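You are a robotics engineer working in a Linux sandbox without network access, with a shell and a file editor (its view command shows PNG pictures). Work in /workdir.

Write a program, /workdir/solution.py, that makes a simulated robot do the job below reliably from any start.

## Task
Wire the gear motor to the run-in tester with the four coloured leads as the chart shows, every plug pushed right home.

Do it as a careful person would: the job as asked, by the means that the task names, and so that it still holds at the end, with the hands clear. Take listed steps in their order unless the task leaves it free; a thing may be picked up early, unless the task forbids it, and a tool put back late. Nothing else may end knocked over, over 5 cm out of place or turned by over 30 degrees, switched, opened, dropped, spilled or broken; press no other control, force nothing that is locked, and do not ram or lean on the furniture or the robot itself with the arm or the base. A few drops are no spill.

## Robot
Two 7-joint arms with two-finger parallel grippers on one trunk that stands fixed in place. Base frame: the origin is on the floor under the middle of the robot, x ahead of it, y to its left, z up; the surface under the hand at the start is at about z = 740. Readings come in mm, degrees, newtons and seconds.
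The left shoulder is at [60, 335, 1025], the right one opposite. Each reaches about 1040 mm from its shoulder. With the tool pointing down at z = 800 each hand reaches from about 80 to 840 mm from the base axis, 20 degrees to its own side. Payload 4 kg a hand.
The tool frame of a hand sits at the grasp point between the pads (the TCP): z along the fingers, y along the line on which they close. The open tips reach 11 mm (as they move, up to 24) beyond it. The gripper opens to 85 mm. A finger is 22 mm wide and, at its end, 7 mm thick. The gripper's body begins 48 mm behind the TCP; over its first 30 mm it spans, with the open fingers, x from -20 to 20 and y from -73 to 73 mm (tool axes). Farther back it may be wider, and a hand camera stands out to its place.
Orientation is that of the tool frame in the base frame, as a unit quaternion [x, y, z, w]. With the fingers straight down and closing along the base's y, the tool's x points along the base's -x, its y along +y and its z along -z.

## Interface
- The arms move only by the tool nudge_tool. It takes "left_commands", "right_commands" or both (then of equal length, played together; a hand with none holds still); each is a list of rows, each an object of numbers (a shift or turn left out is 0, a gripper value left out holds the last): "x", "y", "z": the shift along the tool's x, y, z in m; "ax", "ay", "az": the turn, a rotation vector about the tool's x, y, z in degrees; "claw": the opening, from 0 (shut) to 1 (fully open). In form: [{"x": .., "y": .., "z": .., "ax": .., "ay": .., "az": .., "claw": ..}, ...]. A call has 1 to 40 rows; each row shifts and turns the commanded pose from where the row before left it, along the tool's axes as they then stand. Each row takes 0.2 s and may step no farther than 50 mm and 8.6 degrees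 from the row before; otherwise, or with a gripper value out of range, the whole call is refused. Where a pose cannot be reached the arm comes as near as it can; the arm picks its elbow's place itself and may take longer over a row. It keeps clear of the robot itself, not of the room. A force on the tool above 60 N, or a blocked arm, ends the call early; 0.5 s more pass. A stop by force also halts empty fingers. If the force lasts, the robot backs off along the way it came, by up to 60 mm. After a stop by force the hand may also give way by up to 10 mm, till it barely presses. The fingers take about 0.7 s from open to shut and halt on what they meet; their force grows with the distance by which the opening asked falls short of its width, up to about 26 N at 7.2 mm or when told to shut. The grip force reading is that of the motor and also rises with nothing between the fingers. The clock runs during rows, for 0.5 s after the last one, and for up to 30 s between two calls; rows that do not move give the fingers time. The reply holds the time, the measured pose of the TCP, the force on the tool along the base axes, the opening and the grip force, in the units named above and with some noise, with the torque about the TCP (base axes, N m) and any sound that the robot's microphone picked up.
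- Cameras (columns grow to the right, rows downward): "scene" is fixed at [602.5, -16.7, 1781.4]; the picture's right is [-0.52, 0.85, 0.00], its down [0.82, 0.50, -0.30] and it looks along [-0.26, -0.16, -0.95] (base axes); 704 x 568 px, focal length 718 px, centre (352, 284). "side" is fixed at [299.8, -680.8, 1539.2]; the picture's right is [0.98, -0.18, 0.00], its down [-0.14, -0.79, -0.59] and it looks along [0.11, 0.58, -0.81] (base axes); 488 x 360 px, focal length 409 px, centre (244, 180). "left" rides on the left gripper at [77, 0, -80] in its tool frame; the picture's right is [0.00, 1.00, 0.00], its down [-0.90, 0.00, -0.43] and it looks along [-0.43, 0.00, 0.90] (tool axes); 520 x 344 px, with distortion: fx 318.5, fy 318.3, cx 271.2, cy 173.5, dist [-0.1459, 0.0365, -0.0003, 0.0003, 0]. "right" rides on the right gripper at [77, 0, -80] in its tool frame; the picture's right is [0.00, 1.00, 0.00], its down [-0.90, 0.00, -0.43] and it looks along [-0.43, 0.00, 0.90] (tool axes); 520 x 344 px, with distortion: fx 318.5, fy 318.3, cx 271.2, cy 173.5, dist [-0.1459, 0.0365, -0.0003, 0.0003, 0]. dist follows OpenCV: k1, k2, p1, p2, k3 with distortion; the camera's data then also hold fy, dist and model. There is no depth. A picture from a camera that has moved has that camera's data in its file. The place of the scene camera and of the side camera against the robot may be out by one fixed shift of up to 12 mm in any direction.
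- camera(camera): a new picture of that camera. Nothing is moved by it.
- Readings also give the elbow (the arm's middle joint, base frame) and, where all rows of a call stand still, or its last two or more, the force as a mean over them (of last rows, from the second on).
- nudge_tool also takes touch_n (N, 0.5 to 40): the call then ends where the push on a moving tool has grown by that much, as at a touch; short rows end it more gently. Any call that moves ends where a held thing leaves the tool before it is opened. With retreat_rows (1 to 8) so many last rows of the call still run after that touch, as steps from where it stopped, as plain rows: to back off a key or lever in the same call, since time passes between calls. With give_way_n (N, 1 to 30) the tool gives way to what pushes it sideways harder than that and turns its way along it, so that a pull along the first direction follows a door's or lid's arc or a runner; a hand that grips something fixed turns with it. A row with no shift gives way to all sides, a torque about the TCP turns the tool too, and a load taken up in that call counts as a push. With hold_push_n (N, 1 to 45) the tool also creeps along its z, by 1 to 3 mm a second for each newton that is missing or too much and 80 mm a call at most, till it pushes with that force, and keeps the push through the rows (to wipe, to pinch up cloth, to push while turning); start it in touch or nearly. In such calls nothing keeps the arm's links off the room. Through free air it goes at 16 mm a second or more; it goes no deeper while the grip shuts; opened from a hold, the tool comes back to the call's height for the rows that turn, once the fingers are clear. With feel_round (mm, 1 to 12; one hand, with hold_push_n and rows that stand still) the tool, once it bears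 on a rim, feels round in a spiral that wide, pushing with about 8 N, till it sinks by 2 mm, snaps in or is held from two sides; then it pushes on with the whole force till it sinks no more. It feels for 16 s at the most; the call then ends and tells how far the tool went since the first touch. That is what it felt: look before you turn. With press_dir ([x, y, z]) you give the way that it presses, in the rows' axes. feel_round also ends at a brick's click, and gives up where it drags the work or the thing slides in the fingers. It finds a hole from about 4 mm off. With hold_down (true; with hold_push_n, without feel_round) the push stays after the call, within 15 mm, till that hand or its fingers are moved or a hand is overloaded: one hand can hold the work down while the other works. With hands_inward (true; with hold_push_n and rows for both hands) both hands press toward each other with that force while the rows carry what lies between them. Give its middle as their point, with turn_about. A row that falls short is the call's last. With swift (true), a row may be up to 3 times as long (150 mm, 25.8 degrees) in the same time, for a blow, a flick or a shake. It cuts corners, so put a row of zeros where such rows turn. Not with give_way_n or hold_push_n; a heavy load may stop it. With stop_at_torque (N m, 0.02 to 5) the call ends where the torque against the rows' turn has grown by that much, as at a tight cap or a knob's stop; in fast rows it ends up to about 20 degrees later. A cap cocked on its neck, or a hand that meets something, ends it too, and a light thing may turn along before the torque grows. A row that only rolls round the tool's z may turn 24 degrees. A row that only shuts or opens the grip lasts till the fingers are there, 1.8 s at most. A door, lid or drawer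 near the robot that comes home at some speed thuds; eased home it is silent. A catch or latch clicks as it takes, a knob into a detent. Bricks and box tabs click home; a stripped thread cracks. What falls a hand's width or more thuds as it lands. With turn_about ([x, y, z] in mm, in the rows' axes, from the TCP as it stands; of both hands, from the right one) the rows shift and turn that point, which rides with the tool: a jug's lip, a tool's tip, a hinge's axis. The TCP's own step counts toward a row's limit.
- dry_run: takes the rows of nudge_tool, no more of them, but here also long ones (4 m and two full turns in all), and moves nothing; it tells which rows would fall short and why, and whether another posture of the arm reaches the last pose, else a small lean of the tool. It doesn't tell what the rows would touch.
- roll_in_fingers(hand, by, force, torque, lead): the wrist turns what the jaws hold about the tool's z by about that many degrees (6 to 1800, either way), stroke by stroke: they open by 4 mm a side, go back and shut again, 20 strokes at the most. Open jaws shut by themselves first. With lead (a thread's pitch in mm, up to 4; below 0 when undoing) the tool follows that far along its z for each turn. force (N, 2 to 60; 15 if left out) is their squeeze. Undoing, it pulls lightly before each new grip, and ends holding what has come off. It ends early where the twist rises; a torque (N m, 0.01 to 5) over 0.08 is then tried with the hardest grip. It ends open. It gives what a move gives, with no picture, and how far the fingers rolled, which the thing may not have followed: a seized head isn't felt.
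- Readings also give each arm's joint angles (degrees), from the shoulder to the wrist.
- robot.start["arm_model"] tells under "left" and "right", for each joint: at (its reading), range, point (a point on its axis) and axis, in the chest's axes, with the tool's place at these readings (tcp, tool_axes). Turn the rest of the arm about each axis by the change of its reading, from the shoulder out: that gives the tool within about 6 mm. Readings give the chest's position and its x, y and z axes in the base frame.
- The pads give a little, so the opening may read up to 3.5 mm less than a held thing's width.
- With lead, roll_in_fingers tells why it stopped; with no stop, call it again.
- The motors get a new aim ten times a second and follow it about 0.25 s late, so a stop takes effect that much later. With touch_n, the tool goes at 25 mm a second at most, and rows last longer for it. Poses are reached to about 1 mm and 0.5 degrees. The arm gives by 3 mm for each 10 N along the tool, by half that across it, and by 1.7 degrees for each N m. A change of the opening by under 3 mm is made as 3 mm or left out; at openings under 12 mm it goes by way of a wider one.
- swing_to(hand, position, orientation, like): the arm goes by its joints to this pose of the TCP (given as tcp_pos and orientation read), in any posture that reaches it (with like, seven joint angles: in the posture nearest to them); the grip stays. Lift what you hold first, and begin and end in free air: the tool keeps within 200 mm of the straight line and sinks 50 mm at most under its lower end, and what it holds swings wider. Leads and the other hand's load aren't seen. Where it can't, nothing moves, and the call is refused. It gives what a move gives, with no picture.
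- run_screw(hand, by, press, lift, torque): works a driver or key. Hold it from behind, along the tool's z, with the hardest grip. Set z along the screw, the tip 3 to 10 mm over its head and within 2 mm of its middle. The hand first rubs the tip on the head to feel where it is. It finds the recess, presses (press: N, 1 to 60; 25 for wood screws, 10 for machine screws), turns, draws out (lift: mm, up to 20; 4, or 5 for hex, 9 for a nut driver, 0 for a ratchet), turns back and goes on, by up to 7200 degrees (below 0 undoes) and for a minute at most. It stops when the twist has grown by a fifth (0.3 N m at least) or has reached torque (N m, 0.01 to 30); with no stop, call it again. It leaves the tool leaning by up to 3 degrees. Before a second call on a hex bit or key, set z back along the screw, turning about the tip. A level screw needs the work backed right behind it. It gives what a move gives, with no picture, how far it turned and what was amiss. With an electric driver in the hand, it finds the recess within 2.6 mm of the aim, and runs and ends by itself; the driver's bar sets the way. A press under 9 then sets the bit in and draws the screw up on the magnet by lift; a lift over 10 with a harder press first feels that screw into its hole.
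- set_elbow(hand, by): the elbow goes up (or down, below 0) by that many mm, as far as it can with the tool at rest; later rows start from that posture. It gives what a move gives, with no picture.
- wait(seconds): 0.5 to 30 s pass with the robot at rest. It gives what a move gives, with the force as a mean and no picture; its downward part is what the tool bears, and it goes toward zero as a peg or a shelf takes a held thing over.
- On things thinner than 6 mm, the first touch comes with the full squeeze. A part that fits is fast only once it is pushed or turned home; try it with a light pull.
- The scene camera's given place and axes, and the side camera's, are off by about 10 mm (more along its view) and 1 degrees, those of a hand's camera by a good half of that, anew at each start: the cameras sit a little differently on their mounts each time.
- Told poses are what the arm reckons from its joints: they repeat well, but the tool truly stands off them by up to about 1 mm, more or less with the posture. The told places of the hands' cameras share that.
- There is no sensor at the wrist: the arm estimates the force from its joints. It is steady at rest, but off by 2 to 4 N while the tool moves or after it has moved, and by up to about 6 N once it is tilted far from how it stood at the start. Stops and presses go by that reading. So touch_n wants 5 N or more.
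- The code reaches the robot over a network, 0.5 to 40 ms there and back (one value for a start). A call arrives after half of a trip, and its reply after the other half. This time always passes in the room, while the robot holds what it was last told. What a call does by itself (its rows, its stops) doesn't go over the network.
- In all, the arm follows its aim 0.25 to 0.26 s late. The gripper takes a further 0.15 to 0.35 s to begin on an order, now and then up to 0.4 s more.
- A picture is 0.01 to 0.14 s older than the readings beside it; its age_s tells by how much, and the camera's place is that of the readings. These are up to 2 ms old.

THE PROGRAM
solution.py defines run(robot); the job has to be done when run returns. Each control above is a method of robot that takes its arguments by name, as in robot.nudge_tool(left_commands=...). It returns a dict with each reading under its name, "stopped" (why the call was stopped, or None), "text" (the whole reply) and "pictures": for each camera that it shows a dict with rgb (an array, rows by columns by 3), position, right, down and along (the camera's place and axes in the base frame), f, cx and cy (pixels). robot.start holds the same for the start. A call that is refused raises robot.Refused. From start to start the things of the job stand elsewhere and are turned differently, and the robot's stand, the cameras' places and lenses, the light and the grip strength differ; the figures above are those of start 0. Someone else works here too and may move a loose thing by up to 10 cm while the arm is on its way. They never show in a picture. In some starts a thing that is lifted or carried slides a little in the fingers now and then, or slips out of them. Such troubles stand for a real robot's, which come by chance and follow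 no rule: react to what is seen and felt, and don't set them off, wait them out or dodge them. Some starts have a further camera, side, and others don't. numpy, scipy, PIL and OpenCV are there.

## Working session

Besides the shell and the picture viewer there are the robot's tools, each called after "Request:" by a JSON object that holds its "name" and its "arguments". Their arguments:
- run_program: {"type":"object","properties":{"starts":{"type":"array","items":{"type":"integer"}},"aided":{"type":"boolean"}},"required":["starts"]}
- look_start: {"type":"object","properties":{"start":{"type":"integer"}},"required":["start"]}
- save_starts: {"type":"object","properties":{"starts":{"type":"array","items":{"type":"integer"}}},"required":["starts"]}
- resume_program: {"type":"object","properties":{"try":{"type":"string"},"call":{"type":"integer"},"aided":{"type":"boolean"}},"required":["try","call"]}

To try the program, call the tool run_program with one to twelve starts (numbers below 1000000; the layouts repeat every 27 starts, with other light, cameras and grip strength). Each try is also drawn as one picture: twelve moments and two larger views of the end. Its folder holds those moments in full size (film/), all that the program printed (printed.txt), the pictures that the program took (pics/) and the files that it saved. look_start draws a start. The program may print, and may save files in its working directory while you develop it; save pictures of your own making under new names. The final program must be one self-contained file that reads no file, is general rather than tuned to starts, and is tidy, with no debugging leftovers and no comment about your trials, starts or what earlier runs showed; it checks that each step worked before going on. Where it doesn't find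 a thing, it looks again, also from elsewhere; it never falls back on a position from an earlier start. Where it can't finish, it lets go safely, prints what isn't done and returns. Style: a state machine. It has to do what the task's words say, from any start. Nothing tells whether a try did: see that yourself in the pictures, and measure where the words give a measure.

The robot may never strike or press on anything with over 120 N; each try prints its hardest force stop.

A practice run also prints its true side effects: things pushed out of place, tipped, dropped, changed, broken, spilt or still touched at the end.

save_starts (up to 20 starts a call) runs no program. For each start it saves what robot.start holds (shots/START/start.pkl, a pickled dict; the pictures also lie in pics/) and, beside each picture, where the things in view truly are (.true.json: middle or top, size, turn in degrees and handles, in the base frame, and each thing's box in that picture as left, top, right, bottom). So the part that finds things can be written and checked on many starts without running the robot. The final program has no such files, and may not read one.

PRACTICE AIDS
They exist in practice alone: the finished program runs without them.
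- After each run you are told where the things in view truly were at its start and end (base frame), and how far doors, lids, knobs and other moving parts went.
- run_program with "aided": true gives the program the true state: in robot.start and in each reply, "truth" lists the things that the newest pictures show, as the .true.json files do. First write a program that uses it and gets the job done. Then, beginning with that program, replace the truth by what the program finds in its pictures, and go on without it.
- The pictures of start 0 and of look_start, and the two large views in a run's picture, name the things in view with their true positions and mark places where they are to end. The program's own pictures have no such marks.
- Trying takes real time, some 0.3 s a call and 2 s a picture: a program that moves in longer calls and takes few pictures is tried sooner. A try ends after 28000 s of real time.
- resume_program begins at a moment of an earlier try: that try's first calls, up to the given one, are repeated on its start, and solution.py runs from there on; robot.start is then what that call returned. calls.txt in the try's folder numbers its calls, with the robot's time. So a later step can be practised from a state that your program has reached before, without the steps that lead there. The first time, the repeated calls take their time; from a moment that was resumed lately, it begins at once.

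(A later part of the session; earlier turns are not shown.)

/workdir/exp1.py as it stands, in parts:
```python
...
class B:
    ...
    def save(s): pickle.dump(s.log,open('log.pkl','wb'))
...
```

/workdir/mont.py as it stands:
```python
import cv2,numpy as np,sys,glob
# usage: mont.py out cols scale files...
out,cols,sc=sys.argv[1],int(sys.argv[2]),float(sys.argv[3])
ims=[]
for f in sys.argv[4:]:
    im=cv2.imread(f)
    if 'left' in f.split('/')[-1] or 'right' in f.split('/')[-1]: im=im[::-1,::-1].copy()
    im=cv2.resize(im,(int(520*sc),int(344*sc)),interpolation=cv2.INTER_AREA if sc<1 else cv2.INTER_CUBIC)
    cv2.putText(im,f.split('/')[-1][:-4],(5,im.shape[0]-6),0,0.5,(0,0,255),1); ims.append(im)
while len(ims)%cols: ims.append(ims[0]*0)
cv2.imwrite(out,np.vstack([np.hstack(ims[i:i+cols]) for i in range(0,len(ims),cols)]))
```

Request:
{"name": "run_program", "arguments": {"starts": [757154,556401,824395,100013,412897,612349,733331,808080,31415,540008,270010,675001]}}

```text
start 757154: the program ran to its end; ended at 436 s after 349 calls; force stops 0; side effects: none; picture: runs/051_start757154/film.png
truly, at the start (base frame, mm): brown test lead middle [436.0, -23.0, 743.0]; brown test plug middle [473.0, 246.0, 747.0], turned 55.0 degrees; brown test plug middle [396.0, -292.0, 747.0], turned 88.0 degrees; black test lead middle [321.0, -100.0, 743.0]; black test plug middle [326.0, 173.0, 747.0], turned 75.0 degrees; black test plug middle [316.0, -373.0, 747.0], turned 94.0 degrees; grey test lead middle [462.0, -107.0, 743.0]; grey test plug middle [441.0, 161.0, 747.0], turned -80.0 degrees; grey test plug middle [445.0, -374.0, 747.0], turned 56.0 degrees; green test lead middle [444.0, -243.0, 743.0]; green test plug middle [483.0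, 25.0, 747.0], turned -36.0 degrees; green test plug middle [420.0, -514.0, 747.0], turned 104.0 degrees
truly, at the end (base frame, mm): brown test lead middle [597.0, -60.0, 945.0]; brown test plug middle [529.0, 82.0, 822.0], turned 0.0 degrees; brown test plug middle [541.0, -218.0, 880.0], turned -180.0 degrees; black test lead middle [593.0, -121.0, 935.0]; black test plug middle [529.0, 44.0, 822.0], turned 0.0 degrees; black test plug middle [541.0, -294.0, 880.0], turned 180.0 degrees; grey test lead middle [605.0, -118.0, 945.0]; grey test plug middle [529.0, 6.0, 822.0], turned -2.0 degrees; grey test plug middle [542.0, -256.0, 880.0], turned -179.0 degrees; green test lead middle [601.0, -163.0, 932.0]; green test plug middle [529.0, -32.0, 822.0], turned 90.0 degrees; green test plug middle [542.0, -332.0, 880.0], turned 180.0 degrees
All four leads are wired as the chart shows.

start 556401: the program ran to its end; ended at 400 s after 334 calls; force stops 0; side effects: none; picture: runs/051_start556401/film.png
truly, at the start (base frame, mm): brown test lead middle [369.0, -154.0, 743.0]; brown test plug middle [365.0, 119.0, 747.0], turned 76.0 degrees; brown test plug middle [372.0, -427.0, 747.0], turned 96.0 degrees; black test lead middle [293.0, -53.0, 743.0]; black test plug middle [289.0, 220.0, 747.0], turned 76.0 degrees; black test plug middle [296.0, -326.0, 747.0], turned 96.0 degrees; grey test lead middle [397.0, -12.0, 743.0]; grey test plug middle [400.0, 261.0, 747.0], turned 83.0 degrees; grey test plug middle [393.0, -285.0, 747.0], turned 80.0 degrees; green test lead middle [329.0, -156.0, 743.0]; green test plug middle [321.0, 117.0, 747.0], turned 86.0 degrees; green test plug middle [329.0, -429.0, 747.0], turned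 89.0 degrees; wiring chart middle [720.0, -187.0, 873.0], turned -94.0 degrees
truly, at the end (base frame, mm): brown test lead middle [545.0, -60.0, 947.0]; brown test plug middle [479.0, 82.0, 822.0], turned 0.0 degrees; brown test plug middle [491.0, -218.0, 880.0], turned 179.0 degrees; black test lead middle [538.0, -120.0, 940.0]; black test plug middle [479.0, 44.0, 822.0], turned 0.0 degrees; black test plug middle [491.0, -294.0, 880.0], turned 171.0 degrees; grey test lead middle [560.0, -119.0, 939.0]; grey test plug middle [479.0, 6.0, 822.0], turned 0.0 degrees; grey test plug middle [492.0, -256.0, 880.0], turned 180.0 degrees; green test lead middle [543.0, -174.0, 951.0]; green test plug middle [479.0, -32.0, 822.0], turned 0.0 degrees; green test plug middle [491.0, -332.0, 880.0], turned 166.0 degrees
All four leads are wired as the chart shows.

start 824395: the program ran to its end; ended at 429 s after 349 calls; force stops 0; side effects: none; picture: runs/051_start824395/film.png
truly, at the start (base frame, mm): brown test lead middle [375.0, 15.0, 744.0]; brown test plug middle [371.0, 283.0, 747.0], turned 83.0 degrees; brown test plug middle [297.0, -237.0, 747.0], turned 46.0 degrees; black test lead middle [369.0, -193.0, 743.0]; black test plug middle [401.0, 75.0, 747.0], turned 85.0 degrees; black test plug middle [311.0, -460.0, 747.0], turned 83.0 degrees; grey test lead middle [350.0, 44.0, 743.0]; grey test plug middle [285.0, 309.0, 747.0], turned 112.0 degrees; grey test plug middle [400.0, -223.0, 747.0], turned -43.0 degrees; green test lead middle [423.0, -123.0, 743.0]; green test plug middle [432.0, 150.0, 747.0], turned 75.0 degrees; green test plug middle [411.0, -396.0, 747.0], turned 93.0 degrees; wiring chart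 middle [738.0, -82.0, 873.0], turned -100.0 degrees
truly, at the end (base frame, mm): brown test lead middle [554.0, -13.0, 929.0]; brown test plug middle [479.0, 132.0, 822.0], turned 0.0 degrees; brown test plug middle [491.0, -168.0, 880.0], turned -179.0 degrees; black test lead middle [538.0, -69.0, 940.0]; black test plug middle [479.0, 94.0, 822.0], turned 0.0 degrees; black test plug middle [491.0, -244.0, 880.0], turned -180.0 degrees; grey test lead middle [560.0, -68.0, 937.0]; grey test plug middle [479.0, 56.0, 822.0], turned 0.0 degrees; grey test plug middle [491.0, -206.0, 880.0], turned -180.0 degrees; green test lead middle [547.0, -116.0, 942.0]; green test plug middle [479.0, 18.0, 822.0], turned 90.0 degrees; green test plug middle [491.0, -282.0, 880.0], turned 170.0 degrees
All four leads are wired as the chart shows.

start 100013: the program ran to its end; ended at 482 s after 384 calls; force stops 0; side effects: none; picture: runs/051_start100013/film.png
truly, at the start (base frame, mm): brown test lead middle [259.0, -34.0, 743.0]; brown test plug middle [273.0, 239.0, 747.0], turned 72.0 degrees; brown test plug middle [245.0, -307.0, 747.0], turned 92.0 degrees; black test lead middle [327.0, -24.0, 744.0]; black test plug middle [347.0, 247.0, 747.0], turned 92.0 degrees; black test plug middle [336.0, -291.0, 747.0], turned -26.0 degrees; grey test lead middle [346.0, -125.0, 744.0]; grey test plug middle [302.0, 136.0, 747.0], turned -66.0 degrees; grey test plug middle [329.0, -391.0, 747.0], turned 150.0 degrees; green test lead middle [328.0, -150.0, 743.0]; green test plug middle [288.0, 113.0, 747.0], turned 52.0 degrees; green test plug middle [368.0, -412.0, 747.0], turned 64.0 degrees; wiring chart middle [688.0, -201.0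, 873.0], turned -101.0 degrees; ear defenders middle [755.0, -575.0, 781.0], turned -110.0 degrees; marker pen middle [755.0, 295.0, 749.0], turned -65.0 degrees
truly, at the end (base frame, mm): brown test lead middle [506.0, -66.0, 920.0]; brown test plug middle [429.0, 82.0, 822.0], turned 0.0 degrees; brown test plug middle [441.0, -218.0, 880.0], turned 165.0 degrees; black test lead middle [497.0, -129.0, 926.0]; black test plug middle [429.0, 44.0, 822.0], turned 0.0 degrees; black test plug middle [441.0, -294.0, 880.0], turned 150.0 degrees; grey test lead middle [512.0, -128.0, 929.0]; grey test plug middle [429.0, 6.0, 822.0], turned -10.0 degrees; grey test plug middle [441.0, -256.0, 880.0], turned 155.0 degrees; green test lead middle [502.0, -167.0, 936.0]; green test plug middle [429.0, -32.0, 822.0], turned 0.0 degrees; green test plug middle [441.0, -332.0, 880.0], turned -140.0 degrees; ear defenders middle [755.0, -575.0, 781.0], turned -110.0 degrees
All four leads are wired as the chart shows.

start 412897: the program ran to its end; ended at 426 s after 347 calls; force stops 0; side effects: none; picture: runs/051_start412897/film.png
truly, at the start (base frame, mm): brown test lead middle [360.0, -34.0, 743.0]; brown test plug middle [341.0, 238.0, 747.0], turned 79.0 degrees; brown test plug middle [372.0, -305.0, 747.0], turned 66.0 degrees; black test lead middle [280.0, -148.0, 743.0]; black test plug middle [291.0, 125.0, 747.0], turned 73.0 degrees; black test plug middle [269.0, -421.0, 747.0], turned 93.0 degrees; grey test lead middle [422.0, -115.0, 743.0]; grey test plug middle [449.0, 157.0, 747.0], turned 79.0 degrees; grey test plug middle [397.0, -387.0, 747.0], turned 79.0 degrees; green test lead middle [398.0, -28.0,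 744.0]; green test plug middle [448.0, 237.0, 747.0], turned 16.0 degrees; green test plug middle [322.0, -285.0, 747.0], turned -109.0 degrees; wiring chart middle [713.0, -138.0, 873.0], turned -94.0 degrees
truly, at the end (base frame, mm): brown test lead middle [549.0, -63.0, 939.0]; brown test plug middle [479.0, 82.0, 822.0], turned 0.0 degrees; brown test plug middle [491.0, -218.0, 880.0], turned -179.0 degrees; black test lead middle [545.0, -121.0, 931.0]; black test plug middle [479.0, 44.0, 822.0], turned 0.0 degrees; black test plug middle [491.0, -294.0, 880.0], turned 170.0 degrees; grey test lead middle [557.0, -103.0, 936.0]; grey test plug middle [479.0, 6.0, 822.0], turned 90.0 degrees; grey test plug middle [492.0, -256.0, 880.0], turned -180.0 degrees; green test lead middle [550.0, -177.0, 941.0]; green test plug middle [479.0, -32.0, 822.0], turned 0.0 degrees; green test plug middle [491.0, -332.0, 880.0], turned 165.0 degrees
All four leads are wired as the chart shows.

start 612349: the program ran to its end; ended at 414 s after 337 calls; force stops 0; side effects: none; picture: runs/051_start612349/film.png
truly, at the start (base frame, mm): brown test lead middle [331.0, -198.0, 744.0]; brown test plug middle [295.0, 38.0, 747.0], turned -40.0 degrees; brown test plug middle [312.0, -465.0, 747.0], turned 53.0 degrees; black test lead middle [284.0, -106.0, 743.0]; black test plug middle [320.0, 164.0, 747.0], turned 124.0 degrees; black test plug middle [236.0, -374.0, 747.0], turned 50.0 degrees; grey test lead middle [304.0, -72.0, 743.0]; grey test plug middle [276.0, 197.0, 747.0], turned 54.0 degrees; grey test plug middle [334.0, -342.0, 747.0], turned 69.0 degrees; green test lead middle [265.0, -167.0, 744.0]; green test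 plug middle [258.0, 104.0, 747.0], turned 32.0 degrees; green test plug middle [274.0, -439.0, 747.0], turned 138.0 degrees; wiring chart middle [674.0, -236.0, 873.0], turned -77.0 degrees
truly, at the end (base frame, mm): brown test lead middle [501.0, -116.0, 936.0]; brown test plug middle [429.0, 32.0, 822.0], turned 0.0 degrees; brown test plug middle [441.0, -268.0, 880.0], turned 155.0 degrees; black test lead middle [486.0, -164.0, 943.0]; black test plug middle [429.0, -6.0, 822.0], turned 0.0 degrees; black test plug middle [441.0, -344.0, 880.0], turned -138.0 degrees; grey test lead middle [499.0, -162.0, 954.0]; grey test plug middle [429.0, -44.0, 822.0], turned 0.0 degrees; grey test plug middle [441.0, -306.0, 880.0], turned -141.0 degrees; green test lead middle [494.0, -219.0, 948.0]; green test plug middle [429.0, -82.0, 822.0], turned 0.0 degrees; green test plug middle [441.0, -382.0, 880.0], turned -149.0 degrees; wiring chart middle [674.0, -236.0, 873.0], turned -77.0 degrees
All four leads are wired as the chart shows.

start 733331: the program ran to its end; ended at 402 s after 337 calls; force stops 0; side effects: none; picture: runs/051_start733331/film.png
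truly, at the start (base frame, mm): brown test lead middle [492.0, -103.0, 743.0]; brown test plug middle [461.0, 168.0, 747.0], turned 82.0 degrees; brown test plug middle [527.0, -374.0, 747.0], turned 102.0 degrees; black test lead middle [423.0, -59.0, 743.0]; black test plug middle [376.0, 210.0, 747.0], turned 72.0 degrees; black test plug middle [469.0, -328.0, 747.0], turned 109.0 degrees; grey test lead middle [531.0, 75.0, 743.0]; grey test plug middle [551.0, 347.0, 747.0], turned 83.0 degrees; grey test plug middle [513.0, -197.0, 747.0], turned 86.0 degrees; green test lead middle [410.0, -39.0, 744.0]; green test plug middle [413.0, 231.0, 747.0], turned -175.0 degrees; green test plug middle [398.0, -310.0, 747.0], turned -5.0 degrees
truly, at the end (base frame, mm): brown test lead middle [650.0, 39.0, 940.0]; brown test plug middle [579.0, 182.0, 822.0], turned 0.0 degrees; brown test plug middle [591.0, -118.0, 880.0], turned -179.0 degrees; black test lead middle [636.0, -17.0, 946.0]; black test plug middle [579.0, 144.0, 822.0], turned 0.0 degrees; black test plug middle [592.0, -194.0, 880.0], turned 180.0 degrees; grey test lead middle [660.0, -18.0, 937.0]; grey test plug middle [579.0, 106.0, 822.0], turned 0.0 degrees; grey test plug middle [591.0, -156.0, 880.0], turned -180.0 degrees; green test lead middle [648.0, -73.0, 946.0]; green test plug middle [579.0, 68.0, 822.0], turned 0.0 degrees; green test plug middle [592.0, -232.0, 880.0], turned 180.0 degrees
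All four leads are wired as the chart shows.

start 808080: the program ran to its end; ended at 424 s after 347 calls; force stops 0; side effects: none; picture: runs/051_start808080/film.png
truly, at the start (base frame, mm): brown test lead middle [506.0, -44.0, 743.0]; brown test plug middle [486.0, 223.0, 747.0], turned 68.0 degrees; brown test plug middle [512.0, -310.0, 747.0], turned 79.0 degrees; black test lead middle [428.0, 140.0, 743.0]; black test plug middle [459.0, 411.0, 747.0], turned 68.0 degrees; black test plug middle [398.0, -132.0, 747.0], turned 89.0 degrees; grey test lead middle [504.0, 42.0, 744.0]; grey test plug middle [517.0, 314.0, 747.0], turned 49.0 degrees; grey test plug middle [488.0, -230.0, 747.0], turned 128.0 degrees; green test lead middle [453.0, 50.0, 743.0]; green test plug middle [476.0, 322.0, 747.0], turned 70.0 degrees; green test plug middle [429.0, -222.0, 747.0], turned 90.0 degrees
truly, at the end (base frame, mm): brown test lead middle [652.0, 91.0, 939.0]; brown test plug middle [579.0, 232.0, 822.0], turned 0.0 degrees; brown test plug middle [591.0, -68.0, 880.0], turned 179.0 degrees; black test lead middle [640.0, 32.0, 938.0]; black test plug middle [579.0, 194.0, 822.0], turned 0.0 degrees; black test plug middle [591.0, -144.0, 880.0], turned 180.0 degrees; grey test lead middle [652.0, 33.0, 949.0]; grey test plug middle [579.0, 156.0, 822.0], turned 0.0 degrees; grey test plug middle [591.0, -106.0, 880.0], turned -180.0 degrees; green test lead middle [646.0, -24.0, 948.0]; green test plug middle [579.0, 118.0, 822.0], turned 0.0 degrees; green test plug middle [592.0, -182.0, 880.0], turned -180.0 degrees
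All four leads are wired as the chart shows.

start 31415: the program ran to its end; ended at 436 s after 356 calls; force stops 0; side effects: none; picture: runs/051_start31415/film.png
truly, at the start (base frame, mm): brown test lead middle [333.0, 15.0, 743.0]; brown test plug middle [358.0, 286.0, 747.0], turned 70.0 degrees; brown test plug middle [307.0, -257.0, 747.0], turned 89.0 degrees; black test lead middle [233.0, -76.0, 743.0]; black test plug middle [231.0, 197.0, 747.0], turned 76.0 degrees; black test plug middle [236.0, -349.0, 747.0], turned 96.0 degrees; grey test lead middle [350.0, -102.0, 743.0]; grey test plug middle [380.0, 169.0, 747.0], turned 77.0 degrees; grey test plug middle [320.0, -374.0, 747.0], turned 75.0 degrees; green test lead middle [287.0, -114.0, 743.0]; green test plug middle [286.0, 159.0, 747.0], turned 76.0 degrees; green test plug middle [287.0, -387.0, 747.0], turned 95.0 degrees
truly, at the end (base frame, mm): brown test lead middle [504.0, -11.0, 930.0]; brown test plug middle [429.0, 132.0, 822.0], turned 5.0 degrees; brown test plug middle [441.0, -168.0, 880.0], turned 180.0 degrees; black test lead middle [489.0, -71.0, 938.0]; black test plug middle [429.0, 94.0, 822.0], turned 0.0 degrees; black test plug middle [441.0, -244.0, 880.0], turned 159.0 degrees; grey test lead middle [501.0, -56.0, 947.0]; grey test plug middle [429.0, 56.0, 822.0], turned 91.0 degrees; grey test plug middle [441.0, -206.0, 880.0], turned 171.0 degrees; green test lead middle [497.0, -125.0, 948.0]; green test plug middle [429.0, 18.0, 822.0], turned 0.0 degrees; green test plug middle [441.0, -282.0, 880.0], turned 150.0 degrees; ear defenders middle [755.0, -525.0, 781.0], turned -110.0 degrees
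All four leads are wired as the chart shows.

start 540008: the program ran to its end; ended at 506 s after 390 calls; force stops 0; side effects: none; picture: runs/051_start540008/film.png
truly, at the start (base frame, mm): brown test lead middle [399.0, -148.0, 744.0]; brown test plug middle [376.0, 120.0, 747.0], turned 73.0 degrees; brown test plug middle [448.0, -416.0, 747.0], turned 61.0 degrees; black test lead middle [319.0, -50.0, 743.0]; black test plug middle [357.0, 221.0, 747.0], turned 68.0 degrees; black test plug middle [281.0, -320.0, 747.0], turned 87.0 degrees; grey test lead middle [408.0, -27.0, 744.0]; grey test plug middle [430.0, 243.0, 747.0], turned -180.0 degrees; grey test plug middle [403.0, -297.0, 747.0], turned -38.0 degrees; green test lead middle [393.0, -146.0, 743.0]; green test plug middle [448.0, 118.0, 747.0], turned 116.0 degrees; green test plug middle [335.0, -412.0, 747.0], turned 17.0 degrees; wiring chart middle [744.0, 53.0, 873.0], turned -90.0 degrees
truly, at the end (base frame, mm): brown test lead middle [553.0, -8.0, 936.0]; brown test plug middle [479.0, 132.0, 822.0], turned 0.0 degrees; brown test plug middle [491.0, -168.0, 880.0], turned -180.0 degrees; black test lead middle [546.0, -71.0, 919.0]; black test plug middle [479.0, 94.0, 822.0], turned 0.0 degrees; black test plug middle [491.0, -244.0, 880.0], turned -180.0 degrees; grey test lead middle [563.0, -68.0, 932.0]; grey test plug middle [479.0, 56.0, 822.0], turned 1.0 degrees; grey test plug middle [492.0, -206.0, 880.0], turned 180.0 degrees; green test lead middle [562.0, -131.0, 919.0]; green test plug middle [479.0, 18.0, 822.0], turned 0.0 degrees; green test plug middle [492.0, -282.0, 880.0], turned 170.0 degrees
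All four leads are wired as the chart shows.

start 270010: the program ran to its end; ended at 466 s after 370 calls; force stops 0; side effects: none; picture: runs/051_start270010/film.png
truly, at the start (base frame, mm): brown test lead middle [412.0, -214.0, 743.0]; brown test plug middle [360.0, 51.0, 747.0], turned -73.0 degrees; brown test plug middle [464.0, -480.0, 747.0], turned 158.0 degrees; black test lead middle [280.0, -22.0, 743.0]; black test plug middle [263.0, -294.0, 747.0], turned 91.0 degrees; grey test lead middle [390.0, -82.0, 744.0]; grey test plug middle [390.0, 190.0, 747.0], turned 42.0 degrees; grey test plug middle [380.0, -352.0, 747.0], turned 137.0 degrees; green test lead middle [339.0, -31.0, 743.0]; green test plug middle [351.0, 242.0, 747.0], turned 72.0 degrees; green test plug middle [328.0, -304.0, 747.0], turned 92.0 degrees; wiring chart middle [727.0, -84.0, 873.0], turned -79.0 degrees
truly, at the end (base frame, mm): brown test lead middle [555.0, -60.0, 930.0]; brown test plug middle [479.0, 82.0, 822.0], turned 0.0 degrees; brown test plug middle [491.0, -218.0, 880.0], turned -180.0 degrees; black test lead middle [549.0, -121.0, 919.0]; black test plug middle [479.0, 44.0, 822.0], turned 0.0 degrees; black test plug middle [491.0, -294.0, 880.0], turned 170.0 degrees; grey test lead middle [566.0, -123.0, 925.0]; grey test plug middle [479.0, 6.0, 822.0], turned 0.0 degrees; grey test plug middle [491.0, -256.0, 880.0], turned -180.0 degrees; green test lead middle [553.0, -179.0, 929.0]; green test plug middle [479.0, -32.0, 822.0], turned 0.0 degrees; green test plug middle [491.0, -332.0, 880.0], turned 166.0 degrees
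All four leads are wired as the chart shows.

start 675001: the program ran to its end; ended at 504 s after 408 calls; force stops 0; side effects: none; picture: runs/051_start675001/film.png
truly, at the start (base frame, mm): brown test lead middle [364.0, 37.0, 743.0]; brown test plug middle [381.0, 309.0, 747.0], turned 1.0 degrees; brown test plug middle [347.0, -234.0, 747.0], turned 96.0 degrees; black test lead middle [378.0, -180.0, 743.0]; black test plug middle [386.0, 91.0, 747.0], turned 88.0 degrees; black test plug middle [367.0, -453.0, 747.0], turned 98.0 degrees; grey test lead middle [400.0, -91.0, 744.0]; grey test plug middle [429.0, 180.0, 747.0], turned 29.0 degrees; grey test plug middle [357.0, -359.0, 749.0], turned 174.0 degrees; green test lead middle [375.0, -191.0, 745.0]; green test plug middle [335.0, 74.0, 747.0], turned 36.0 degrees; green test plug middle [437.0, -454.0, 747.0], turned 123.0 degrees; wiring chart middle [726.0, -98.0, 873.0], turned -78.0 degrees
truly, at the end (base frame, mm): brown test lead middle [559.0, -15.0, 917.0]; brown test plug middle [479.0, 132.0, 822.0], turned 0.0 degrees; brown test plug middle [491.0, -168.0, 880.0], turned 179.0 degrees; black test lead middle [538.0, -67.0, 943.0]; black test plug middle [479.0, 94.0, 822.0], turned -1.0 degrees; black test plug middle [491.0, -244.0, 880.0], turned 179.0 degrees; grey test lead middle [560.0, -56.0, 926.0]; grey test plug middle [479.0, 56.0, 822.0], turned 90.0 degrees; grey test plug middle [491.0, -206.0, 880.0], turned -180.0 degrees; green test lead middle [558.0, -122.0, 925.0]; green test plug middle [479.0, 18.0, 822.0], turned 0.0 degrees; green test plug middle [492.0, -282.0, 880.0], turned 170.0 degrees
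Trouble: the brown plug does not lie free
Trouble: the brown plug does not lie free
All four leads are wired as the chart shows.
```

View /workdir/runs/051_start675001/film.png

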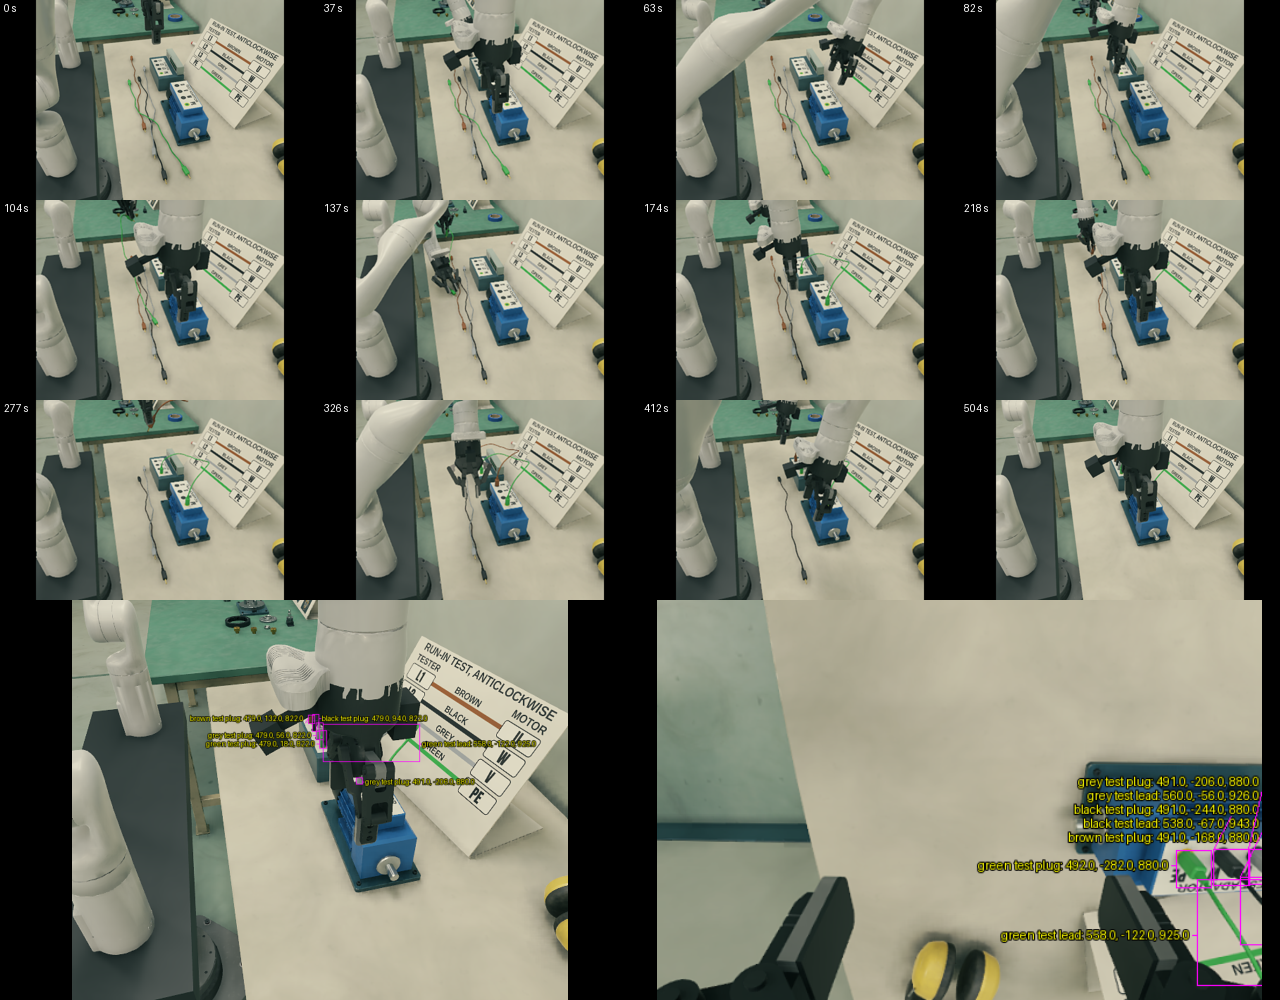

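```bash
cd /workdir && cat tmp/mont.py; for d in runs/051_*; do echo $d $(ls $d/pics/*.png | wc -l) $(ls $d/pics/*.png | tail -2 | xargs -n1 basename); done; ls runs/051_start675001/film; cmp solution.py tmp/final_v2.py && cmp solution.py runs/051_start675001/solution.py && echo same
```

```text
import sys,glob
from PIL import Image, ImageDraw
d=sys.argv[1]; cols=int(sys.argv[2]); sc=float(sys.argv[3]); ns=sys.argv[4].split(',')
ims=[]
for n in ns:
    p=glob.glob(f'runs/{d}/pics/{int(n):03d}_*.png')[0]
    im=Image.open(p).convert('RGB'); im=im.resize((int(im.width*sc),int(im.height*sc)),Image.LANCZOS)
    ImageDraw.Draw(im).text((4,4),p.split('/')[-1],fill=(255,0,0)); ims.append(im)
w,h=ims[0].size; rows=(len(ims)+cols-1)//cols
M=Image.new('RGB',(w*cols,h*rows))
for i,im in enumerate(ims): M.paste(im,(i%cols*w,i//cols*h))
M.save('tmp/a.png')
runs/051_start100013 72 399_left.png 400_right.png
runs/051_start270010 72 391_left.png 392_right.png
runs/051_start31415 71 378_left.png 379_right.png
runs/051_start412897 71 367_left.png 368_right.png
runs/051_start540008 72 412_left.png 413_right.png
runs/051_start556401 71 354_left.png 355_right.png
runs/051_start612349 71 357_left.png 358_right.png
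runs/051_start675001 75 430_left.png 431_right.png
runs/051_start733331 71 357_left.png 358_right.png
runs/051_start757154 70 368_left.png 369_right.png
runs/051_start808080 70 370_left.png 371_right.png
runs/051_start824395 71 369_left.png 370_right.png
00_0s.png
01_37s.png
02_63s.png
03_82s.png
04_104s.png
05_137s.png
06_174s.png
07_218s.png
08_277s.png
09_326s.png
10_412s.png
11_504s.png
same
```

```bash
cd /workdir && python3 - <<'E'
import glob
from PIL import Image, ImageDraw
ims=[]
for d in sorted(glob.glob('runs/051_*')):
    for p in sorted(glob.glob(d+'/pics/*.png'))[-2:]:
        im=Image.open(p).convert('RGB').rotate(180).resize((416,275),Image.LANCZOS)
        ImageDraw.Draw(im).text((4,262),d.split('start')[1]+' '+p.split('_')[-1],fill=(255,0,0)); ims.append(im)
M=Image.new('RGB',(416*4,275*6))
for i,im in enumerate(ims): M.paste(im,(i%4*416,i//4*275))
M.save('tmp/a.png')
E
```

```text
(no output)
```

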